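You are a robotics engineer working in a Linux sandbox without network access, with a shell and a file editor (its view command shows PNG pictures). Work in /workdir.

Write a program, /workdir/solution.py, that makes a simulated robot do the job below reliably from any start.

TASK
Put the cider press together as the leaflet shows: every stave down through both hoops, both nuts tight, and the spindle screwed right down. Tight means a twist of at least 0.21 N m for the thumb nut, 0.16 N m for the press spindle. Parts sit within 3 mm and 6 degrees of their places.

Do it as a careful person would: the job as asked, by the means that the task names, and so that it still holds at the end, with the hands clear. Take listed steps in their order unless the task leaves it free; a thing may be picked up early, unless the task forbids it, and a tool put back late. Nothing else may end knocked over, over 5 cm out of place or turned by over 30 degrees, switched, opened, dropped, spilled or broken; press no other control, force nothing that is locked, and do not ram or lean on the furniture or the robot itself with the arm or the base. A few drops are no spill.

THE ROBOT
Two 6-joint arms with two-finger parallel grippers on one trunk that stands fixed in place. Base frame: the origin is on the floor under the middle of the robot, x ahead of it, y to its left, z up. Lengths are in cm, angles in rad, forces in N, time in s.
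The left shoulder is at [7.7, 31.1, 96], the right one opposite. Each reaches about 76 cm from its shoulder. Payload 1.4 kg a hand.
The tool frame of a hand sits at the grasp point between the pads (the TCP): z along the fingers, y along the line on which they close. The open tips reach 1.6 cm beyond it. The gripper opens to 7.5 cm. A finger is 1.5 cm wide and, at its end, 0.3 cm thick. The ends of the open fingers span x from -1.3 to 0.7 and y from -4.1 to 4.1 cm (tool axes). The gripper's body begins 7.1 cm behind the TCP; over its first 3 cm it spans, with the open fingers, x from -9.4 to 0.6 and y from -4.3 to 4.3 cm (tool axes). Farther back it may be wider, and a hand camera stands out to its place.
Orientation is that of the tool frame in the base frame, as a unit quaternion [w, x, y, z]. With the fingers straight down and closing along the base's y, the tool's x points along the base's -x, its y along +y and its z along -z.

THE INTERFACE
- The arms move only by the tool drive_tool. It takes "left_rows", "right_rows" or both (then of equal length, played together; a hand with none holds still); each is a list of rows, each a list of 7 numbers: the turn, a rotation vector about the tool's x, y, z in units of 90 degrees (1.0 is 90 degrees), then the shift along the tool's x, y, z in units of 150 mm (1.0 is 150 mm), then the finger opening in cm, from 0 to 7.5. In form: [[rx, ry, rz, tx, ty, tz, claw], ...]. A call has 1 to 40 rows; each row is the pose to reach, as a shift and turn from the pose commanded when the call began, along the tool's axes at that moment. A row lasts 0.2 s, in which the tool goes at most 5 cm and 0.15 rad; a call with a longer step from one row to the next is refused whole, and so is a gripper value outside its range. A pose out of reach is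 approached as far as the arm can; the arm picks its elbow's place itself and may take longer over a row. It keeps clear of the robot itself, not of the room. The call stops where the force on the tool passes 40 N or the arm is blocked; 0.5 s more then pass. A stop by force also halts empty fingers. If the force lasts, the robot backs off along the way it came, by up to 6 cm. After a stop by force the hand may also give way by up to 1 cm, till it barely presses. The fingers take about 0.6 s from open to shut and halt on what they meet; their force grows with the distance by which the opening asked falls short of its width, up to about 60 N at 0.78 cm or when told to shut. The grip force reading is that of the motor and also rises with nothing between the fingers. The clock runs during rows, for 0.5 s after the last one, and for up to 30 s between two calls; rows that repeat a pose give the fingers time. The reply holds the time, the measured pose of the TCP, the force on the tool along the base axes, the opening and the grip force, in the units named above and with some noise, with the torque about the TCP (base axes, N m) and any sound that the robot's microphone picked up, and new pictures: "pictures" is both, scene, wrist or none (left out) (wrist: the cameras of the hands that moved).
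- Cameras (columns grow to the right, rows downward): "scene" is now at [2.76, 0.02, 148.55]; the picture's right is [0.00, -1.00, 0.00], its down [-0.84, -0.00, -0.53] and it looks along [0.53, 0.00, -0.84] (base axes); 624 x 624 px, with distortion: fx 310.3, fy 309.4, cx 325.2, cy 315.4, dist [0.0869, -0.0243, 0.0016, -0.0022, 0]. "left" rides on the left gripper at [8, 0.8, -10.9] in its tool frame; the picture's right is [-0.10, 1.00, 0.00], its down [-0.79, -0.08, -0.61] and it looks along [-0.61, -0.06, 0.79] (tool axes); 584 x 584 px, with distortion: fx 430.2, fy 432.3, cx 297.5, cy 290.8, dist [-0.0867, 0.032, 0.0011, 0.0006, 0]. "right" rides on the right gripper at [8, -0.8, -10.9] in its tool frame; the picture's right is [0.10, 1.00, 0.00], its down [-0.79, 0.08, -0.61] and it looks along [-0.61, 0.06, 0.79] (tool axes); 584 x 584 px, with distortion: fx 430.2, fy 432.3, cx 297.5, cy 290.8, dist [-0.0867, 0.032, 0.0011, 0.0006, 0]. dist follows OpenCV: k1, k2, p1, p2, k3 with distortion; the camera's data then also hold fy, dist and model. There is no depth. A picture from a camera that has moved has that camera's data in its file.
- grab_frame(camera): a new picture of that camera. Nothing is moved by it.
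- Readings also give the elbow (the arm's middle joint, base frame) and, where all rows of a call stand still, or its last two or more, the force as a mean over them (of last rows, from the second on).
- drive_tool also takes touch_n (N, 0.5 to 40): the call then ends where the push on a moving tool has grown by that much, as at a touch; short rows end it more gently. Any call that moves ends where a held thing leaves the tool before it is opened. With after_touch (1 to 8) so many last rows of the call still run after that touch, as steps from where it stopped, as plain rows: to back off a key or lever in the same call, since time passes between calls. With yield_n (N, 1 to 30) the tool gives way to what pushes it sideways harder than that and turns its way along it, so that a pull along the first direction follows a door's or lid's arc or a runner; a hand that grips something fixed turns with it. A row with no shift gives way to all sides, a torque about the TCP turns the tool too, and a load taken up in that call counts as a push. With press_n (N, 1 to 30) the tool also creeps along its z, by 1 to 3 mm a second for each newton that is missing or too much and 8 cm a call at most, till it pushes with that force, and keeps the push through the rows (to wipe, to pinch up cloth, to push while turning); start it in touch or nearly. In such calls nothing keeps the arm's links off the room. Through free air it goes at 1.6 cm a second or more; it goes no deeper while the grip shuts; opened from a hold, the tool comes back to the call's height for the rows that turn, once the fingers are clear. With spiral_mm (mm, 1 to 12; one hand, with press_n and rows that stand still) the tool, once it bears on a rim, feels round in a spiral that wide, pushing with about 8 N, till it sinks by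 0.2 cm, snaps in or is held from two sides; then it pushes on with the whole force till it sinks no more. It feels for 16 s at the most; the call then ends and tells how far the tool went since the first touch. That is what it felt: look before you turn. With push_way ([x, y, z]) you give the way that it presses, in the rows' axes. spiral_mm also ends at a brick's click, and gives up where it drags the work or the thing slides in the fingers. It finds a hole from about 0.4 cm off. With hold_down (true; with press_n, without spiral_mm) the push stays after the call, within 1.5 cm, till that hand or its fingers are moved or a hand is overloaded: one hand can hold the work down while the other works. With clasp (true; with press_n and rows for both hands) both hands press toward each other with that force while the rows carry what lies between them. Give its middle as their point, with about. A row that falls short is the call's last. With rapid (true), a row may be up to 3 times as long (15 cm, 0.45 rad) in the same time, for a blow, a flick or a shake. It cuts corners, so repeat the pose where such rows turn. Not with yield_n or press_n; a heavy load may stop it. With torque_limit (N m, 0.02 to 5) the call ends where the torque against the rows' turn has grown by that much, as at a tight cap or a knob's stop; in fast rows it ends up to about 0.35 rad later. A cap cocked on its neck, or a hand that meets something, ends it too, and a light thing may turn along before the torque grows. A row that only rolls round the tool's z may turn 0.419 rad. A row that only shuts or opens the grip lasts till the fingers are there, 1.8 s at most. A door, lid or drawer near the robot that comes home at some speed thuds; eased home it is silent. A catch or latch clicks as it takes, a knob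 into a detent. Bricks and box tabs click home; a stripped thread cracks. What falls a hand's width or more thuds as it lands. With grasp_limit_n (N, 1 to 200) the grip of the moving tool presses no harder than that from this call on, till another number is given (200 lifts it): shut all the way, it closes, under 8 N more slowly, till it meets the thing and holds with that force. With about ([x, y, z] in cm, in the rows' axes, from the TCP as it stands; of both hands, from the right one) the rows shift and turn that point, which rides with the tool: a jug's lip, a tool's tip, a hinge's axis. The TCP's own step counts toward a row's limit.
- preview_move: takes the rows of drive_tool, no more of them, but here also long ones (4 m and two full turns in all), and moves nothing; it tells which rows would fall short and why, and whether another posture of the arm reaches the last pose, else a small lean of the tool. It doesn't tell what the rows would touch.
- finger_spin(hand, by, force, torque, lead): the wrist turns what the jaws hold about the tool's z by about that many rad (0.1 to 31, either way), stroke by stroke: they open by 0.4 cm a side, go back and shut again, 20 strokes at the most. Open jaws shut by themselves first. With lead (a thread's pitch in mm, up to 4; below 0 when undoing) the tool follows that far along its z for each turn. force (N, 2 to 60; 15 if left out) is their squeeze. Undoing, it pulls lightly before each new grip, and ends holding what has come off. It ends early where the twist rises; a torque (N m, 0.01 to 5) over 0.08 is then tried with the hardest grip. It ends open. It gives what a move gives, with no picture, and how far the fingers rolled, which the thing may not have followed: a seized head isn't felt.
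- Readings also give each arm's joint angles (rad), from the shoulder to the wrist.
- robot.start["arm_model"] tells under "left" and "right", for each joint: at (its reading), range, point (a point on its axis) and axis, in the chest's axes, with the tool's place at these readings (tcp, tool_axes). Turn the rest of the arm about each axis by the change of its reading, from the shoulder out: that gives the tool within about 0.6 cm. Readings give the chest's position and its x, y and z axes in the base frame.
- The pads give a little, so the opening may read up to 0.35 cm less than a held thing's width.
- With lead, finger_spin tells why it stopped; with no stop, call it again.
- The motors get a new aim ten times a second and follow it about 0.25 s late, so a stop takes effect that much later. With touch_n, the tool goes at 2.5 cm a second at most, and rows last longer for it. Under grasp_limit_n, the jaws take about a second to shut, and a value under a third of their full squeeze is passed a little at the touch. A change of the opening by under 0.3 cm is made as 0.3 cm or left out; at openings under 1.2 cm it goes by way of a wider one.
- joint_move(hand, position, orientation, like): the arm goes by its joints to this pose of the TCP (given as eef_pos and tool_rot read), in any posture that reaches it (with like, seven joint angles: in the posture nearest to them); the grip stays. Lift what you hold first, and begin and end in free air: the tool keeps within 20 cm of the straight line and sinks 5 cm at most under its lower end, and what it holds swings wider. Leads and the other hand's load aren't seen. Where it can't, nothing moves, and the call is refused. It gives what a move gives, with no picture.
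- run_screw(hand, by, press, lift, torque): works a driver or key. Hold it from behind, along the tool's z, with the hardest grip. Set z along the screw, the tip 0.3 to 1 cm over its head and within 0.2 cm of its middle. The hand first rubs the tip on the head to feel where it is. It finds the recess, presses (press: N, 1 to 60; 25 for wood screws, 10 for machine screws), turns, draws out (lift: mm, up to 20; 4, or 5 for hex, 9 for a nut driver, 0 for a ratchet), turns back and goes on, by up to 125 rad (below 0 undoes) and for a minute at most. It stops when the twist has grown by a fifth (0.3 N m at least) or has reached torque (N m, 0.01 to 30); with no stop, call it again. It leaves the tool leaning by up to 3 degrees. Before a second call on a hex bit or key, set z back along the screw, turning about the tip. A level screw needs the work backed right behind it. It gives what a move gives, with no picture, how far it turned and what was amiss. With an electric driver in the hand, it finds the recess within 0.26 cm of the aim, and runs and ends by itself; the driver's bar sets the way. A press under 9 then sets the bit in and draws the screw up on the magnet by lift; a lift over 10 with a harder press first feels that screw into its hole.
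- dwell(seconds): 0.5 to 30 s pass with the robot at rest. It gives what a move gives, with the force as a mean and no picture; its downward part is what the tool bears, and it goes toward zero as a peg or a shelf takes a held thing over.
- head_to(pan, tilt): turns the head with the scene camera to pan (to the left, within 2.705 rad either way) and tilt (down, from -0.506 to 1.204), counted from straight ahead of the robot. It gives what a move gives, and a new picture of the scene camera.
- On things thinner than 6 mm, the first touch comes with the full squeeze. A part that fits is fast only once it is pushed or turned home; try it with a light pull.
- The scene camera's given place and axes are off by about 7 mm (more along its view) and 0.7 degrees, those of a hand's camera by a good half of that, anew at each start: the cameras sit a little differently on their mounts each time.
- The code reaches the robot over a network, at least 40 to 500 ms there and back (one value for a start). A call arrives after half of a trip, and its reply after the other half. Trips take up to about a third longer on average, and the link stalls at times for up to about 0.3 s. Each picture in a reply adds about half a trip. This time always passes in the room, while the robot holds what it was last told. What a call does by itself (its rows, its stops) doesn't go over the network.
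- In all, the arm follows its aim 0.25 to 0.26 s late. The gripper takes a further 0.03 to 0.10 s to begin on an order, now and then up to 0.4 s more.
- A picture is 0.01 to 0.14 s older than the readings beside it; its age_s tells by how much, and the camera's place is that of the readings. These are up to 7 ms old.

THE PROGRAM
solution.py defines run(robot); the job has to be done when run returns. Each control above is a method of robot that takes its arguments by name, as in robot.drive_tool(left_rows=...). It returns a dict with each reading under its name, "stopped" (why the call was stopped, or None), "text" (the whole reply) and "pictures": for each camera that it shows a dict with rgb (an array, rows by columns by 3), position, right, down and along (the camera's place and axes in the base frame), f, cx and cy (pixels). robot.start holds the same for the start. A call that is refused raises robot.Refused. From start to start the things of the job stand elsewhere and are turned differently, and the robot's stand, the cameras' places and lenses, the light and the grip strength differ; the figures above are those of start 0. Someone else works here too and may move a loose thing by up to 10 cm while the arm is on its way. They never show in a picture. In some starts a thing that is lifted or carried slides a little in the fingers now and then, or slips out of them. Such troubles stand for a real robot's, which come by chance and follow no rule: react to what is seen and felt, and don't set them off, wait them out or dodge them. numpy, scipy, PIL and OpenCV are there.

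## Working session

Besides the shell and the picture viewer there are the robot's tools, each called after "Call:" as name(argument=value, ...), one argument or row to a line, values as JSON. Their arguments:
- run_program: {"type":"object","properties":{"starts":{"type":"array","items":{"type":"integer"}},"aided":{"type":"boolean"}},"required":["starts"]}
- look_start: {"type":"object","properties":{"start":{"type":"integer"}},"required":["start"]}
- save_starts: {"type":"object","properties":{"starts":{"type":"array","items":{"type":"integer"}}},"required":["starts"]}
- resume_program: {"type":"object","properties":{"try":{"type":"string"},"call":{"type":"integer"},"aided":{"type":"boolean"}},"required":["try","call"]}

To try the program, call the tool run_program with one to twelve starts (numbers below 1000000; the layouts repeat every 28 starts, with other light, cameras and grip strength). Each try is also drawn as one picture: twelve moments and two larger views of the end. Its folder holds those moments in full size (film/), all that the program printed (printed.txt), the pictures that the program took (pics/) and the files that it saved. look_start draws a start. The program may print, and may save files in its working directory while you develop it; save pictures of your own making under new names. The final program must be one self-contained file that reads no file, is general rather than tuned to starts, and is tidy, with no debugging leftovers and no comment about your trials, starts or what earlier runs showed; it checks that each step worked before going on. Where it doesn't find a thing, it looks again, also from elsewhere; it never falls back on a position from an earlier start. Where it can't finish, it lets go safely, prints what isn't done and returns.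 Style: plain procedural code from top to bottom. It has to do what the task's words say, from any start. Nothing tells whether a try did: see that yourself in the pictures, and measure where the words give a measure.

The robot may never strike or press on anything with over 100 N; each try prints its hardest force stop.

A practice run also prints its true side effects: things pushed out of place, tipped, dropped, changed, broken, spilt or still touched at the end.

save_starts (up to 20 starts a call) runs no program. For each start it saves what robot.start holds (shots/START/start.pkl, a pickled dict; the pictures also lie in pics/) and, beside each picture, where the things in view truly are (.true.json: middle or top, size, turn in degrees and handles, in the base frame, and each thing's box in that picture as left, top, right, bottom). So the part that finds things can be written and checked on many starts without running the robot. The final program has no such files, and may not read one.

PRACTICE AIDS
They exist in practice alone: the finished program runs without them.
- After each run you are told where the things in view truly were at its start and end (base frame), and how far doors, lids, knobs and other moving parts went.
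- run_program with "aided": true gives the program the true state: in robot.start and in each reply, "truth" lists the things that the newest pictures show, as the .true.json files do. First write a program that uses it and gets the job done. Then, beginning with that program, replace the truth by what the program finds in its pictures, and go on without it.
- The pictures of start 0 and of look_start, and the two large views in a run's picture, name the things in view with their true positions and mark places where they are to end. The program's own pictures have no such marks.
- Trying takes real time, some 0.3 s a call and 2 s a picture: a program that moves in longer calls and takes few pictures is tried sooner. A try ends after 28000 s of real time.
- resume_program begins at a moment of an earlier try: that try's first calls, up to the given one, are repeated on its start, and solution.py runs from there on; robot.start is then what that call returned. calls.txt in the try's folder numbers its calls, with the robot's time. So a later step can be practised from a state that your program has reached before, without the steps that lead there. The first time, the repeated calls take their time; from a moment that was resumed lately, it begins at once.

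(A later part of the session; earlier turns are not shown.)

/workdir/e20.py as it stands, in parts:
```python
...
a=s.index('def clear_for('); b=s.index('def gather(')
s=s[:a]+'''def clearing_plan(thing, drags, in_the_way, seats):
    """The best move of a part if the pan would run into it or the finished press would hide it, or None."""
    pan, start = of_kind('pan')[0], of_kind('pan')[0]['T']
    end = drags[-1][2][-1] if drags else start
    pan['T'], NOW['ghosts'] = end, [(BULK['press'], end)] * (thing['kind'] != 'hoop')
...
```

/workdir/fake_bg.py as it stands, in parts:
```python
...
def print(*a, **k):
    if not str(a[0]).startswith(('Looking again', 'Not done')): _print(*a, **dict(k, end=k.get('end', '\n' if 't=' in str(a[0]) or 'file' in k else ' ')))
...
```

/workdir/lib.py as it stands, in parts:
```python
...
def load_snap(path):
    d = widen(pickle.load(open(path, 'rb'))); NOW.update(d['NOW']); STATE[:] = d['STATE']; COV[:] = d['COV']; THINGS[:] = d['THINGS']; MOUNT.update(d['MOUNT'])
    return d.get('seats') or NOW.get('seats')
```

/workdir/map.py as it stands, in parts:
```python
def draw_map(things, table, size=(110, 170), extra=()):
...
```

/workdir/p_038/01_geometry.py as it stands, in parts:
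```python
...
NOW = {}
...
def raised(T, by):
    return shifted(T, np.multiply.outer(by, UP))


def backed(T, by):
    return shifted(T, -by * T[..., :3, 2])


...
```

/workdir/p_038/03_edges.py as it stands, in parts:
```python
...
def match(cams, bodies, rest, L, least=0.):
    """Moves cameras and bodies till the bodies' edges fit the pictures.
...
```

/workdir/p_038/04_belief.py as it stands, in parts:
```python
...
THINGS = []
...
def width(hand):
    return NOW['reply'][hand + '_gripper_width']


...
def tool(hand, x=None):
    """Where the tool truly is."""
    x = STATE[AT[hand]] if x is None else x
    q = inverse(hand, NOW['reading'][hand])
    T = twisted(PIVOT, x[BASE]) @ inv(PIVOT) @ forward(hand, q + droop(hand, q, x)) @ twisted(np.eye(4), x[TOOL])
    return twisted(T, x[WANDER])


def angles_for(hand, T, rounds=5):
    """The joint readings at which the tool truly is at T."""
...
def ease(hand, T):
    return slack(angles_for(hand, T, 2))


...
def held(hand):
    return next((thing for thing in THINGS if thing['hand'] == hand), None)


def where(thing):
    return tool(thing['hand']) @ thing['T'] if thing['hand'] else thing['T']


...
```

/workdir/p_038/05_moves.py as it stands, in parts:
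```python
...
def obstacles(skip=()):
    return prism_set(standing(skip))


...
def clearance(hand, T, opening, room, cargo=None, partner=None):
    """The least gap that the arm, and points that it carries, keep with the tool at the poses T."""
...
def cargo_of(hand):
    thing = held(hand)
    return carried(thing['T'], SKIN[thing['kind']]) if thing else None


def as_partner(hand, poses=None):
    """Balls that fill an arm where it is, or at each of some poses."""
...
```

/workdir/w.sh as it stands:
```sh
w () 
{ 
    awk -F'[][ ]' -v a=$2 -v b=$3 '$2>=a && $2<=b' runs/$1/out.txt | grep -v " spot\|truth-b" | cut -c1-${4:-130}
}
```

```bash
cd /workdir && cat > t70.py <<'EOF'
exec(open('/workdir/lib.py').read())
seats = load_snap('/workdir/runs/038_start369/snap_hoop.pkl')
hand='right'; thing=held(hand)
print(thing['kind'], tool(hand), 'width', width(hand))
print('q', angles_for(hand, tool(hand)), 'ease', ease(hand, tool(hand)))
room, cargo, partner = obstacles(), cargo_of(hand), as_partner('left')
print('clear', clearance(hand, tool(hand), width(hand), room), clearance(hand, tool(hand), width(hand), room, cargo), clearance(hand, tool(hand), width(hand), room, cargo, partner))
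for t in THINGS: print(t['kind'], t['lost'], t['hand'], where(t)[:3,3], t['on'] and t['on']['kind'])
T=tool(hand)
for back, up in ((0, 3), (0, 7), (0, 12), (0, 17), (5, 0), (5, 5), (10, 4), (7, 11)):
    V=raised(backed(T,back),up); print(back, up, ease(hand,V), clearance(hand,V,width(hand),room,cargo,partner), angles_for(hand,V))
im=draw_map(THINGS,NOW['table'],extra=[(thing['kind'],where(thing))]); cv2.imwrite('/workdir/v/a.png',im)
EOF
OMP_NUM_THREADS=1 python t70.py; grep -A12 "199 436" runs/038_start369/out.txt | cut -c1-150 | head -40
```

```text
stave [[-0.08 -0.98 0.15 48.65]
 [-0.53 0.17 0.83 22.79]
 [-0.84 -0.02 -0.54 87.47]
 [0.00 0.00 0.00 1.00]] width 1.09
q [0.78 1.20 0.65 0.34 -0.54 -0.33] ease 0.22624587420557213
clear 1.8244758778140695 1.5048058649502982 1.5048058649502982
leaflet False None [70.00 -3.57 74.24] None
pan False None [41.49 -0.81 73.90] None
rack False None [46.88 28.55 74.01] None
stave False None [47.86 19.03 74.62] rack
stave False None [42.73 19.92 74.61] rack
stave False right [48.91 23.41 78.29] None
stave False None [43.69 -5.35 77.01] hoop
stave False None [49.46 28.09 74.62] rack
stave False None [45.95 -3.15 77.00] hoop
stave False None [50.22 32.65 74.61] rack
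stave False None [45.10 33.55 74.60] rack
stave False None [51.02 37.19 74.61] rack
stave False None [42.41 4.09 77.00] hoop
hoop False None [41.54 -0.83 76.96] pan
beam False None [67.94 30.33 74.01] None
plunger False None [51.13 -53.33 74.00] None
block False None [60.76 13.64 74.00] None
spindle False None [60.65 13.65 74.53] block
sleeve False None [40.46 -21.68 74.01] None
sleeve False None [46.92 -26.29 74.00] None
nut False None [45.66 -32.87 74.00] None
nut False None [39.28 -27.34 74.01] None
0 3 -0.15837251319524287 1.8303275868497062 [0.78 1.26 0.26 0.66 -0.54 -0.33]
0 7 -0.21879797878744367 2.180309047381265 [0.78 1.18 0.20 0.80 -0.54 -0.33]
0 12 -0.2187996545953924 3.0 [0.78 1.10 0.20 0.89 -0.54 -0.33]
0 17 -0.21880154837583185 3.0 [0.78 1.01 0.20 0.97 -0.54 -0.33]
5 0 0.6143792658990641 -0.2609681222302855 [0.74 0.94 1.04 0.22 -0.57 -0.36]
5 5 0.4490277178165129 2.3485831789324036 [0.74 0.92 0.87 0.41 -0.57 -0.36]
10 4 0.6406388957171902 3.0 [0.69 0.73 1.13 0.35 -0.61 -0.39]
7 11 0.11354966290753804 3.0 [0.72 0.94 0.53 0.73 -0.59 -0.37]
[199 436] TROUBLE Traceback (most recent call last):
  File "solution.py", line 2473, in worked
    step(*arguments)
    ~~~~^^^^^^^^^^^^
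  File "solution.py", line 2449, in assemble
    build(seats)
    ~~~~~^^^^^^^
  File "solution.py", line 2428, in build
    fill(kind, hardest_first(seats[kind]) if kind == 'stave' else seats[kind])
    ~~~~^^^^^^^^^^^^^^^^^^^^^^^^^^^^^^^^^^^^^^^^^^^^^^^^^^^^^^^^^^^^^^^^^^^^^^
  File "solution.py", line 2112, in fill
    seat_part(thing, plan, seat)
    ~~~~~~~~~^^^^^^^^^^^^^^^^^^^
```

View /workdir/v/a.png

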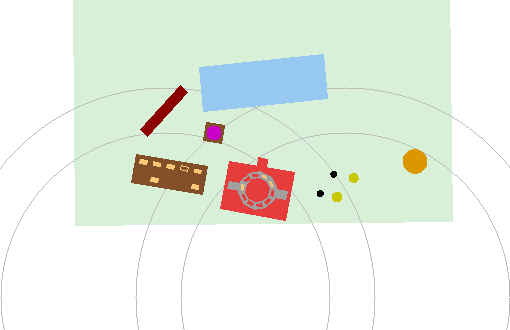

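```bash
cd /workdir; grep -n "spiral\|press_n" p/0*.py | cut -c1-200; grep -n "SLOT\b\|HOOP_TOP" p/02_shapes.py | cut -c1-220; sed -n 1,75p p/02_shapes.py | cut -c1-190 | grep -n -i "hoop\|stave"
```

```text
9:ROD, ROD_TOP, FLOOR, HOOP_TOP, SLOT = 8.5, 18., 3., 6.2, 5.
76:    for low, top in ((0, 1.2), (5, HOOP_TOP)):
82:    steel += [box(s * 6.02, s * 9.8, -1.28, 1.28, 5.62, HOOP_TOP) for s in (-1, 1)]
83:    return [(p, STEEL) for p in steel] + [(bore(.49, HOOP_TOP, x), GREEN) for x in (-ROD, ROD)]
126:    hoop=[(0, 0, 0, HOOP_TOP, 0, 0, 6.15, 2.05), (-7.9, 0, 5.6, HOOP_TOP, 1.9, 1.3), (7.9, 0, 5.6, HOOP_TOP, 1.9, 1.3)],
9:ROD, ROD_TOP, FLOOR, HOOP_TOP, SLOT = 8.5, 18., 3., 6.2, 5.
65:def hoop_solids():
```

```bash
cd /workdir && cat > t71.py <<'EOF'
import re,glob
for f in sorted(glob.glob('runs/03[3-8]_start*/out.txt')):
    cur=None
    L=open(f).read().split('\n')
    blocks=[]
    for l in L:
        m=re.match(r'\[(\d+) \d+\] (PLAN|over|near|felt|in|down|SEATED|not feasible|RELAY) ?(.*)',l)
        if not m: continue
        if m[2] in('PLAN','RELAY'):
            cur=[(m[1],m[2],m[3])]; blocks.append(cur)
        elif cur is not None: cur.append((m[1],m[2],m[3]))
    for b in blocks:
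        if not b[0][2].startswith('stave') or b[0][1]!='PLAN': continue
        n=sum(x[1]=='felt' for x in b)
        if n==5 and not any(x[1]=='SEATED' for x in b):
            print(f[5:17],b[0][0],b[0][2][6:],'|',' '.join(re.sub(r'stave | True','',x[2]) for x in b if x[1]=='in'), '| down', sum(x[1]=='down' for x in b))
EOF
python t71.py | cut -c1-200
```

```text
033_start151 123 right 0.81 1.20 0.00 55.09 | (0.08 6.00 0.02) (0.09 5.99 0.01) (0.10 5.98 0.02) (0.10 6.00 0.01) (0.08 5.98 0.01) | down 0
033_start151 187 right 0.81 1.20 0.00 55.11 | (0.06 5.92 0.01) (0.13 5.89 0.01) (0.09 5.97 0.00) (0.08 5.97 0.01) (0.05 5.98 0.01) | down 0
033_start181 105 right 0.78 1.20 0.00 52.47 | (0.07 5.94 0.01) (0.06 5.96 0.01) (0.01 5.91 0.01) (0.14 6.00 0.02) (0.07 5.88 0.01) | down 0
034_start185 186 right 0.61 1.20 0.60 47.30 | (0.08 5.92 0.01) (0.13 6.01 0.03) (0.20 6.10 0.02) (0.09 5.97 0.01) (0.09 5.95 0.01) | down 0
034_start192 326 left 0.81 1.20 0.00 55.01 | (0.05 5.27 0.00) (0.13 5.96 0.01) (0.06 5.29 0.01) (0.07 5.94 0.01) (0.05 5.90 0.01) | down 2
035_start196 410 left 0.73 1.20 0.00 37.55 | (0.12 5.98 0.00) (0.17 6.23 0.00) (0.20 6.35 0.01) (0.17 6.36 0.01) (0.18 6.36 0.01) | down 0
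035_start200 204 right 0.81 2.30 0.00 55.02 | (0.18 5.98 0.00) (0.14 5.94 0.01) (0.20 5.95 0.00) (0.10 5.89 0.00) (0.15 5.91 0.01) | down 0
035_start209 122 right 0.72 1.20 0.00 62.54 | (0.60 6.03 0.04) (0.63 6.08 0.04) (0.10 5.98 0.03) (0.16 6.02 0.02) (0.09 5.98 0.02) | down 0
035_start209 186 right 0.68 1.20 0.00 52.63 | (0.23 5.96 0.01) (0.60 6.15 0.03) (0.16 6.11 0.00) (0.60 6.14 0.03) (0.14 6.04 0.01) | down 0
036_start312 181 right 0.72 2.30 0.00 67.27 | (0.32 6.05 0.00) (0.27 6.02 0.01) (0.18 5.96 0.01) (0.05 5.28 0.00) (0.19 5.97 0.00) | down 1
036_start322 447 right 0.59 2.30 1.20 45.01 | (0.08 6.00 0.04) (0.07 6.04 0.08) (0.51 6.16 0.01) (0.25 5.98 0.00) (0.90 6.19 0.04) | down 0
036_start335 166 left 0.78 1.20 0.00 47.31 | (0.05 5.90 0.01) (0.58 6.18 0.03) (0.55 6.12 0.02) (0.07 6.07 0.01) (0.22 6.06 0.01) | down 0
037_start203 345 left 0.65 1.20 0.00 30.06 | (0.02 6.00 0.01) (0.07 5.99 0.01) (0.04 6.01 0.01) (0.14 6.03 0.01) (0.06 6.11 0.00) | down 0
037_start203 403 left 0.70 1.20 0.00 30.06 | (0.05 5.96 0.00) (0.03 6.01 0.00) (0.16 6.02 0.01) (0.05 6.02 0.01) (0.10 6.13 0.01) | down 0
037_start203 461 left 0.54 1.20 0.00 37.56 | (0.07 5.94 0.00) (0.06 6.01 0.01) (0.12 5.98 0.00) (0.05 6.08 0.01) (0.14 6.00 0.00) | down 0
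037_start339 100 right 0.78 1.20 0.00 57.45 | (0.28 5.98 0.03) (0.08 6.04 0.01) (0.04 6.02 0.01) (0.05 6.07 0.01) (0.16 6.06 0.03) | down 0
038_start377 181 right 0.77 1.20 0.00 62.51 | (0.11 5.91 0.01) (0.09 5.96 0.01) (0.05 5.95 0.00) (0.05 5.94 0.00) (0.06 5.91 0.00) | down 0
038_start381 103 right 0.82 2.30 0.00 52.43 | (0.26 6.05 0.02) (0.23 6.02 0.01) (0.10 5.92 0.01) (0.15 5.98 0.01) (0.16 5.98 0.01) | down 0
038_start385 334 left 0.82 1.20 0.00 45.07 | (0.03 5.90 0.00) (0.02 5.90 0.00) (0.02 5.90 0.00) (0.13 5.94 0.01) (0.06 5.89 0.00) | down 0
038_start385 424 left 0.58 1.20 0.60 45.01 | (0.07 5.95 0.00) (0.17 6.03 0.01) (0.31 6.20 0.02) (0.21 6.05 0.00) (0.26 6.18 0.02) | down 0
```

```bash
cd /workdir && sed -n 62,100p p/02_shapes.py | cut -c1-170; source w.sh; w 033_start151 123 180 150 | grep -v " see" | head -40
```

```text
    return [(p, RED) for p in red] + [(p, STEEL) for p in rods]


def hoop_solids():
    k = np.tan(np.pi / 10)

    def bar(near, far, z):
        return [[r, s * r * k, z] for r in (near, far) for s in (-1, 1)]

    def web(half, z):
        side = np.array([[4.23, half, z], [5.79, half, z]])
        return [*side, *(side * [1, -1, 1]) @ turn(UP, np.pi / 5).T, [5.79, 5.79 * k, z]]

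    steel = []
    for low, top in ((0, 1.2), (5, HOOP_TOP)):
        sector = [bar(5.69, 6.02, low) + bar(5.69, 6.02, top - .1) + bar(5.79, 6.02, top),
                  bar(4.04, 4.33, low) + bar(4.04, 4.33, top - .1) + bar(4.04, 4.23, top),
                  web(1.23, low) + web(1.23, top - .1) + web(1.33, top)]
        steel += [np.array(p) @ turn(UP, i * np.pi / 5).T for i in range(10) for p in sector]
    steel += [np.array(box(5.83, 6.14, -.39, .39, 1.2, 5)) @ turn(UP, a).T for a in np.radians([54, 126, 234, 306])]
    steel += [box(s * 6.02, s * 9.8, -1.28, 1.28, 5.62, HOOP_TOP) for s in (-1, 1)]
    return [(p, STEEL) for p in steel] + [(bore(.49, HOOP_TOP, x), GREEN) for x in (-ROD, ROD)]


def finger_solids(s):
    cuts = [rect(back, front, 0, s * thick, z) for z, back, front, thick in
            ((TIPS, -.57, .58, .3), (-1.2, -2.7, .62, .75), (-4.2, -5.4, .65, 2.))]
    return [(cuts[0] + cuts[1], BLACK), (cuts[1] + cuts[2], BLACK)]


def rig_solids(s):
    return [(box(-2, 8.2, -.7 + .5 * s, .7 + .5 * s, -12.9, -11.6), BLACK), (box(7.8, 10.4, .8 * s - 1.3, .8 * s + 1.3, -13.6, -11.4), BLACK)]


MODEL = {kind: model(solids) for kind, solids in dict(
    pan=pan_solids(),
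    hoop=hoop_solids(),
    stave=[(box(-1.15, 1.15, -.6, .6, .2, 8.8) + box(-.95, .95, -.4, .4, 0, 9), WOOD)],
    rack=[(box(-12, 12, -4.8, 4.8, 0, 2.75), BROWN)],
[123 322] SEATED stave True (0.05 0.03 0.00)
[123 322] PLAN stave right 0.81 1.20 0.00 55.09
[129 341] at grip stave [-0.08 -0.15 -0.12 -0.00 0.00 0.00] (-0.90 -0.10 0.60)
[130 342] width 1.13 1.20 4.00 58.30
[138 362] over stave (0.14 6.93 0.00)
[139 365] near stave (0.14 6.63 0.01)
[141 368] near stave (0.13 6.70 0.01)
[143 372] near stave (0.07 6.63 0.00)
[144 376] felt stave (0.15 5.90 0.02) (-5.70 -2.80 10.90)
[146 376] in stave (0.08 6.00 0.02) True
[150 380] over stave (0.04 6.79 0.00)
[151 383] near stave (0.04 6.45 0.00)
[152 386] felt stave (0.16 5.81 0.01) (-6.50 -3.20 12.30)
[154 386] in stave (0.09 5.99 0.01) True
[158 391] over stave (0.15 6.72 0.00)
[159 393] near stave (0.06 6.52 0.00)
[160 397] felt stave (0.25 5.78 0.02) (-6.60 -1.50 12.30)
[162 397] in stave (0.10 5.98 0.02) True
[166 401] over stave (0.12 6.66 0.00)
[167 404] near stave (0.02 6.61 0.00)
[168 408] felt stave (0.11 5.83 0.01) (-6.10 -2.70 12.20)
[170 408] in stave (0.10 6.00 0.01) True
[174 412] over stave (0.07 6.63 0.01)
[175 415] near stave (0.17 6.40 0.01)
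[177 419] near stave (0.02 6.48 0.01)
[178 422] felt stave (0.28 5.76 0.02) (-7.50 -3.10 13.90)
[180 422] in stave (0.08 5.98 0.01) True
```

```bash
cd /workdir && source w.sh; w 038_start381 158 200 150 | head -50
```

```text
[160 295]   see39 r+l sta:230/0.51 pan:619/0.52 hoo:1227/0.57 |u|=1.1
[160 295] over stave (0.19 6.68 0.01)
[161 296] near stave (0.06 6.56 0.00)
[162 300] felt stave (0.45 5.78 0.02) (-2.00 -2.10 4.90)
[164 300]   see40 r+l sta:227/0.51 pan:629/0.52 hoo:1223/0.57 |u|=2.3
[164 300] in stave (0.16 5.98 0.01) True
[167 306]   see41 r sta:143/0.62 lea:139/0.53 pan:178/0.48 hoo:292/0.63 plu:64/0.55 sle:39/0.51 |u|=2.9
[171 312]   see42 r sta:113/0.64 pan:290/0.41 hoo:560/0.66 plu:115/0.54 |u|=3.6
[171 312] PLAN stave right 0.67 1.20 0.00 52.53
[173 318]   see43 r sta:16/0.31 pan:550/0.45 hoo:606/0.47 plu:160/0.36 |u|=2.4
[173 318]   see44 r sta:15/0.37 pan:550/0.45 hoo:606/0.47 plu:160/0.36 |u|=2.4
[175 320]   see45 r sta:0/0.00 pan:522/0.43 hoo:104/0.56 plu:178/0.45 |u|=2.6
[175 320]   see46 r sta:0/0.00 pan:522/0.43 hoo:104/0.56 plu:178/0.45 |u|=2.6
[175 320]   see47 r sta:0/0.00 pan:522/0.43 hoo:104/0.56 plu:178/0.45 |u|=2.6
[178 326]   see48 r lea:98/0.36 pan:545/0.46 rac:41/0.61 sta:14/0.20 sta:19/0.42 sta:19/0.22 sta:17/0.22 sta:6/0.21 sta:17/0.29 sta:1/0.00 hoo:1311/0.
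[181 334]   see49 r lea:128/0.55 pan:250/0.47 hoo:1480/0.56 plu:172/0.60 sle:46/0.66 sle:36/0.55 nut:54/0.57 nut:29/0.38 |u|=2.4
[181 334]   VIEWS 3 stave (right right) ()
[181 334]   see50 r sta:107/0.54 lea:128/0.57 pan:250/0.47 hoo:1480/0.56 plu:172/0.60 sle:46/0.66 sle:36/0.54 nut:54/0.57 nut:29/0.38 |u|=1.5
[181 334] PLAN stave right 0.56 1.20 0.00 57.51
[183 345]   see51 r sta:0/0.00 pan:571/0.43 hoo:446/0.48 plu:135/0.41 |u|=2.1
[183 345]   see52 r sta:0/0.00 pan:571/0.43 hoo:446/0.48 plu:135/0.41 |u|=2.1
[183 345]   see53 r sta:0/0.00 pan:571/0.43 hoo:446/0.48 plu:135/0.41 |u|=2.1
[185 348]   see54 r lea:36/0.58 pan:475/0.49 rac:17/0.38 sta:43/0.31 sta:47/0.36 sta:33/0.32 sta:31/0.24 sta:14/0.22 sta:29/0.31 sta:28/0.28 hoo:1209/
[187 352]   see55 r lea:141/0.42 pan:368/0.40 hoo:1205/0.53 plu:195/0.55 blo:12/0.33 sle:22/0.53 nut:17/0.34 |u|=1.8
[187 352]   VIEWS 4 stave (right right) ()
[187 352]   see56 r sta:98/0.62 lea:141/0.43 pan:367/0.40 hoo:1205/0.53 plu:195/0.55 blo:12/0.33 sle:22/0.52 nut:17/0.33 |u|=1.3
[187 352] PLAN stave right 0.43 1.20 0.00 55.01
[189 362]   see57 r sta:0/0.00 pan:558/0.44 hoo:532/0.50 plu:211/0.37 |u|=2.6
[189 362]   see58 r sta:0/0.00 pan:558/0.44 hoo:532/0.50 plu:211/0.37 |u|=2.6
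[189 362]   see59 r sta:0/0.00 pan:558/0.44 hoo:532/0.50 plu:211/0.37 |u|=2.6
[191 366]   see60 r lea:144/0.48 pan:558/0.44 rac:22/0.58 sta:28/0.44 sta:10/0.50 hoo:1218/0.52 bea:48/0.45 plu:154/0.55 blo:23/0.62 sle:32/0.55 |u|=2
[193 369]   see61 r lea:134/0.46 pan:432/0.44 rac:9/0.37 sta:24/0.22 sta:14/0.27 sta:17/0.28 sta:18/0.21 sta:13/0.31 sta:20/0.28 sta:13/0.16 sta:12/0.
[193 369]   see62 r rac:8/0.33 sta:25/0.25 sta:14/0.29 sta:17/0.26 sta:18/0.16 sta:13/0.39 sta:20/0.24 sta:13/0.23 sta:15/0.17 sta:12/0.32 |u|=0.3
[193 369]   VIEWS 5 stave (right right) ()
[193 369]   see63 r sta:62/0.33 lea:134/0.46 pan:421/0.45 rac:9/0.37 sta:24/0.22 sta:14/0.23 sta:17/0.28 sta:18/0.21 sta:13/0.31 sta:20/0.27 sta:13/0.
[193 369] PLAN stave right 0.33 1.20 0.00 55.01
[195 377]   see64 r sta:0/0.00 pan:550/0.42 hoo:483/0.51 plu:203/0.43 |u|=1.7
[195 377]   see65 r sta:0/0.00 pan:550/0.42 hoo:483/0.51 plu:203/0.43 |u|=1.7
[195 377]   see66 r sta:0/0.00 pan:550/0.42 hoo:483/0.51 plu:203/0.43 |u|=1.7
[197 380]   see67 r lea:179/0.54 pan:587/0.47 rac:30/0.58 sta:31/0.36 sta:42/0.31 sta:14/0.28 sta:23/0.25 sta:19/0.29 sta:35/0.27 sta:10/0.18 hoo:1089
[199 385]   see68 r lea:63/0.58 pan:305/0.50 hoo:1525/0.61 plu:147/0.59 sle:46/0.67 sle:37/0.62 nut:55/0.63 nut:13/0.43 |u|=1.8
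[199 385]   VIEWS 6 stave (right right) ()
[199 385]   see69 r sta:105/0.56 lea:63/0.59 pan:305/0.50 hoo:1527/0.60 plu:147/0.59 sle:46/0.67 sle:37/0.62 nut:55/0.63 nut:13/0.43 |u|=1.0
[199 385] PLAN stave right 0.13 1.20 0.00 57.50
```

```bash
cd /workdir && cat > t72.py <<'EOF'
import re,glob,collections,sys
st=collections.defaultdict(collections.Counter)
for f in sorted(glob.glob('runs/%s_start*/out.txt'%sys.argv[1])):
    blocks=[];cur=None
    for l in open(f):
        m=re.match(r'\[(\d+) \d+\] (PLAN|over|near|felt|in|down|eased|wiggled|SEATED|not feasible|RELAY) ?(.*)',l)
        if not m: continue
        if m[2] in('PLAN','RELAY'):
            cur=[(m[1],m[2],m[3])]; blocks.append(cur)
        elif cur is not None: cur.append((m[1],m[2],m[3]))
    for b in blocks:
        if b[0][1]!='PLAN': continue
        k=b[0][2].split()[0]
        n=sum(x[1]=='felt' for x in b); d=sum(x[1]=='down' for x in b); w=sum(x[1]=='wiggled' for x in b)
        ok=any(x[1]=='SEATED' for x in b)
        if n: st[k]['%d%s'%(n,'' if ok else 'F')]+=1
        st[k]['downfail']+=max(d-ok,0); st[k]['wiggles']+=w
        st[k]['notseated']+=any(x[1]=='SEATED' and 'False' in x[2] for x in b)
for k in st: print(k,sorted(st[k].items()))
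EOF
python t72.py '03[3-8]'
```

```text
hoop [('1', 69), ('1F', 1), ('2', 2), ('downfail', 1), ('notseated', 0), ('wiggles', 0)]
stave [('1', 540), ('2', 99), ('3', 33), ('4', 15), ('5', 2), ('5F', 20), ('downfail', 16), ('notseated', 0), ('wiggles', 0)]
plunger [('1', 67), ('2', 1), ('downfail', 0), ('notseated', 3), ('wiggles', 0)]
sleeve [('1', 128), ('2', 6), ('downfail', 1), ('notseated', 0), ('wiggles', 0)]
beam [('1', 73), ('2', 3), ('3', 1), ('4', 1), ('downfail', 0), ('notseated', 12), ('wiggles', 0)]
nut [('1', 128), ('2', 4), ('5F', 1), ('downfail', 0), ('notseated', 0), ('wiggles', 0)]
spindle [('1', 60), ('5', 1), ('5F', 1), ('downfail', 0), ('notseated', 2), ('wiggles', 0)]
```

```bash
cd /workdir && python ov.py 038_start381 0.45 43 45 51 57 && cat p/07b_look.py
```

```text
# ---------------------------------------------------------------- looking round

def lookouts(hand, point, distances):
    """Tool poses from which a hand's camera sees a point, just below the fingertips."""
    towards, tilt, far = grid(heading(point - SHOULDER[hand]) + np.linspace(-1.6, 1.6, 13), np.arange(.1, 1.25, .22), distances)
    R = leaning(towards, tilt)
    return pose(R, point - far[:, None] * (R @ [-.31, 0, .95]) - R @ MOUNT[hand][:3, 3])


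def shown(hand, T, points, bodies):
    """The share of some points that a hand's camera sees past bodies, with the tool at T."""
    C = T @ MOUNT[hand]
    xy = flat(C, points)
    depth = cast(stage(C, bodies + hand_bodies(hand, T)), xy)[0]
    return np.mean((depth > (points - C[:3, 3]) @ C[:3, 2] - .5) & (np.abs(xy) < .6).all(1))


def look_at(points, distances, hands=HANDS, unlike=()):
    """Takes a picture of some points from well above the table, with the empty hand that sees them best, or returns None.

    It is taken from another side than the pictures unlike.
    """
    centre, room, bodies, options = points.mean(0), obstacles(), bodies_of(others_than([])), []
    for hand in hands:
        poses = lookouts(hand, centre, distances)
        poses = poses[ease(hand, poses) > .08]
        balls, radii = arm_balls(hand, poses, 7.5)
        poses = poses[((balls[..., 2] - radii).min(-1) > TABLE + 13) & (clearance(hand, poses, 7.5, room) > 2.9)]
        sight = centre - (poses @ MOUNT[hand])[:, :3, 3]
        worth = -.02 * norm(sight) - np.abs(unit(sight)[:, 2] + .75) + RANDOM.uniform(0, .3, len(poses))
        for cam in unlike:
            worth += 1.5 * np.minimum(norm(unit(sight) - unit(centre - cam['T'][:3, 3])), .7)
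        options += [(worth[i] + shown(hand, poses[i], points, bodies), hand, poses[i]) for i in np.argsort(-worth)[:15] if not held(hand)]
    for _, hand, T in sorted(options, key=lambda option: -option[0])[:4]:
        if travel(hand, T, 7.5):
            return review(snap(hand))
    return None


def eyes_on(worker, points, way):
    """The cameras that see some points while a hand takes the poses way: its own and, if that can be brought round, the other's."""
    centre, hand = points.mean(0), OTHER[worker]
    poses = np.concatenate([tool(hand)[None], lookouts(hand, centre, [21, 26, 32, 40, 48])])
    sight = centre - (poses @ MOUNT[hand])[:, :3, 3]
    theirs = unit(centre - (way[0] @ MOUNT[worker])[:3, 3])
    worth = np.minimum(norm(np.cross(unit(sight), theirs)), .9) - .015 * norm(sight) - .8 * np.abs(unit(sight)[:, 2] + .55)
    worth[0] += .2
    good = np.flatnonzero(ease(hand, poses) > .06)
    good = good[clearance(hand, poses[good], width(hand), obstacles(), partner=as_partner(worker, way)) > 2]
    good = good[np.argsort(-worth[good])[:25]]
    bodies = hand_bodies(worker, way[0])
    seen = np.array([shown(hand, poses[i], points, bodies) for i in good])
    for i in good[seen > .3][np.argsort(-(worth[good] + seen)[seen > .3])[:3]]:
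        if i == 0 or travel(hand, poses[i], ask=False):
            return [worker, hand]
    return [worker]


def around(point, size):
    return point + np.r_[np.eye(3), -np.eye(3)] * size


def scan(towards):
    """Turns the head, and returns its picture."""
    reply = NOW['robot'].head_to(pan=float(np.clip(towards, -2, 2)), tilt=.95)
    take_readings(reply)
    return camera('scene', reply['pictures']['scene'])


def inspect(point, distances):
    """Searches a place from two sides for what is lost."""
    cams = []
    for _ in range(2):
        cams += filter(None, [look_at(around(point, [8, 8, 0]), distances, unlike=cams)])
    for thing in lost_things() if cams else []:
        spot(thing, cams, True)


def sift(cam, any_way):
    """Searches a picture for what is lost. A part that may have fallen is then made sure of from two more sides."""
    for thing in lost_things() if cam else []:
        if thing['lost'] and spot(thing, [cam], any_way) and any_way and thing['kind'] in MASS:
            lose(thing)
            inspect(pivot(thing), [28, 35, 43])


def search(any_way=True):
    """Looks for what is lost: where it was, then with the head, then with the hands all over the table."""
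    T, half = NOW['table']
    for distances in ([30, 38], [24, 34, 46]):
        for thing in lost_things():
            if thing['was'] and thing['lost'] and any_way:
                inspect(pivot(thing), distances)
            elif thing['was'] and thing['lost']:
                sift(look_at(around(pivot(thing), [8, 8, 0]), distances), False)
    for aside in (0, -.6, .6):
        if lost_things():
            park()
            sift(review(scan(heading(T[:3, 3]) + aside)), any_way)
    spots = carried(T, np.transpose(grid([-.75, -.25, .25], np.linspace(-1.1, 1.1, 8), [0])) * np.r_[half, 0])
    for point in sorted(spots, key=from_arms):
        if lost_things():
            sift(look_at(around(point, [8, 8, 0]), [34, 42, 50]), any_way)
    if any(thing['kind'] in MASS or thing['kind'] in ('pan', 'rack') for thing in lost_things()):
        raise RuntimeError('I cannot find the ' + ', '.join(thing['kind'] for thing in lost_things()))


def survey():
    """Finds the table and everything on it, and learns on the way how the arms and cameras are off."""
    for kind in ('leaflet', 'pan', 'rack'):
        new_thing(kind)
    for x, y in zip(*grid(np.arange(-2, 3) * 4.6, [-2.6, 2.6])):
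        new_thing('stave', pose(p=[x, y, .6]), of_kind('rack')[0])
    for kind in ('hoop', 'beam', 'plunger', 'block', 'spindle', 'sleeve', 'sleeve', 'nut', 'nut'):
        new_thing(kind)
    balance(snap('scene'), np.transpose(grid(np.linspace(6, 15, 20), np.linspace(-18, 18, 40), [86])), TRUNK_GREY)
    park()
    for towards in (0, 1, -1):
        if NOW['table'] is None:
            map_table(scan(towards))
    if NOW['table'] is None:
        raise RuntimeError('I cannot find the table')
    for aside in (.7, -.7, 0):
        cam = scan(heading(NOW['table'][0][:3, 3]) + aside)
        map_table(cam)
    sift(cam, False)
    for hand in HANDS:
        start, cams = MOUNT[hand], []
        for towards in heading(NOW['table'][0][:3, 3] - SHOULDER[hand]) + SIDE[hand] * np.array([.35, -.15, .85, 1.35]):
            T = pose(leaning(towards, .4), SHOULDER[hand] + turn(UP, towards)[:, 0] * 30 + UP * 10)
            travel(hand, T, 7.5)
            balance(snap(hand), CELLS[NOW['green']], TABLE_GREEN)
            cams.append(snap(hand))
            fit_mount(cams, start)
            sift(review(cams[-1]), False)
            if len(cams) % 2 == 0:
                map_table(scan(heading(NOW['table'][0][:3, 3]) + .7 * SIDE[hand]))
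    for _ in range(2):
        search(False)
        for thing in others_than([]):
            if not thing['checked'] and not thing['on'] and thing['kind'] != 'leaflet':
                sift(look_at(around(pivot(thing), [4, 4, 0]), [28, 36, 44]), False)
    search(False)
    # One view from afar does not tell which way a lying part points, so it is searched for again from close by.
    for thing in loose_parts():
        if not upright(thing['T']):
            lose(thing)
```

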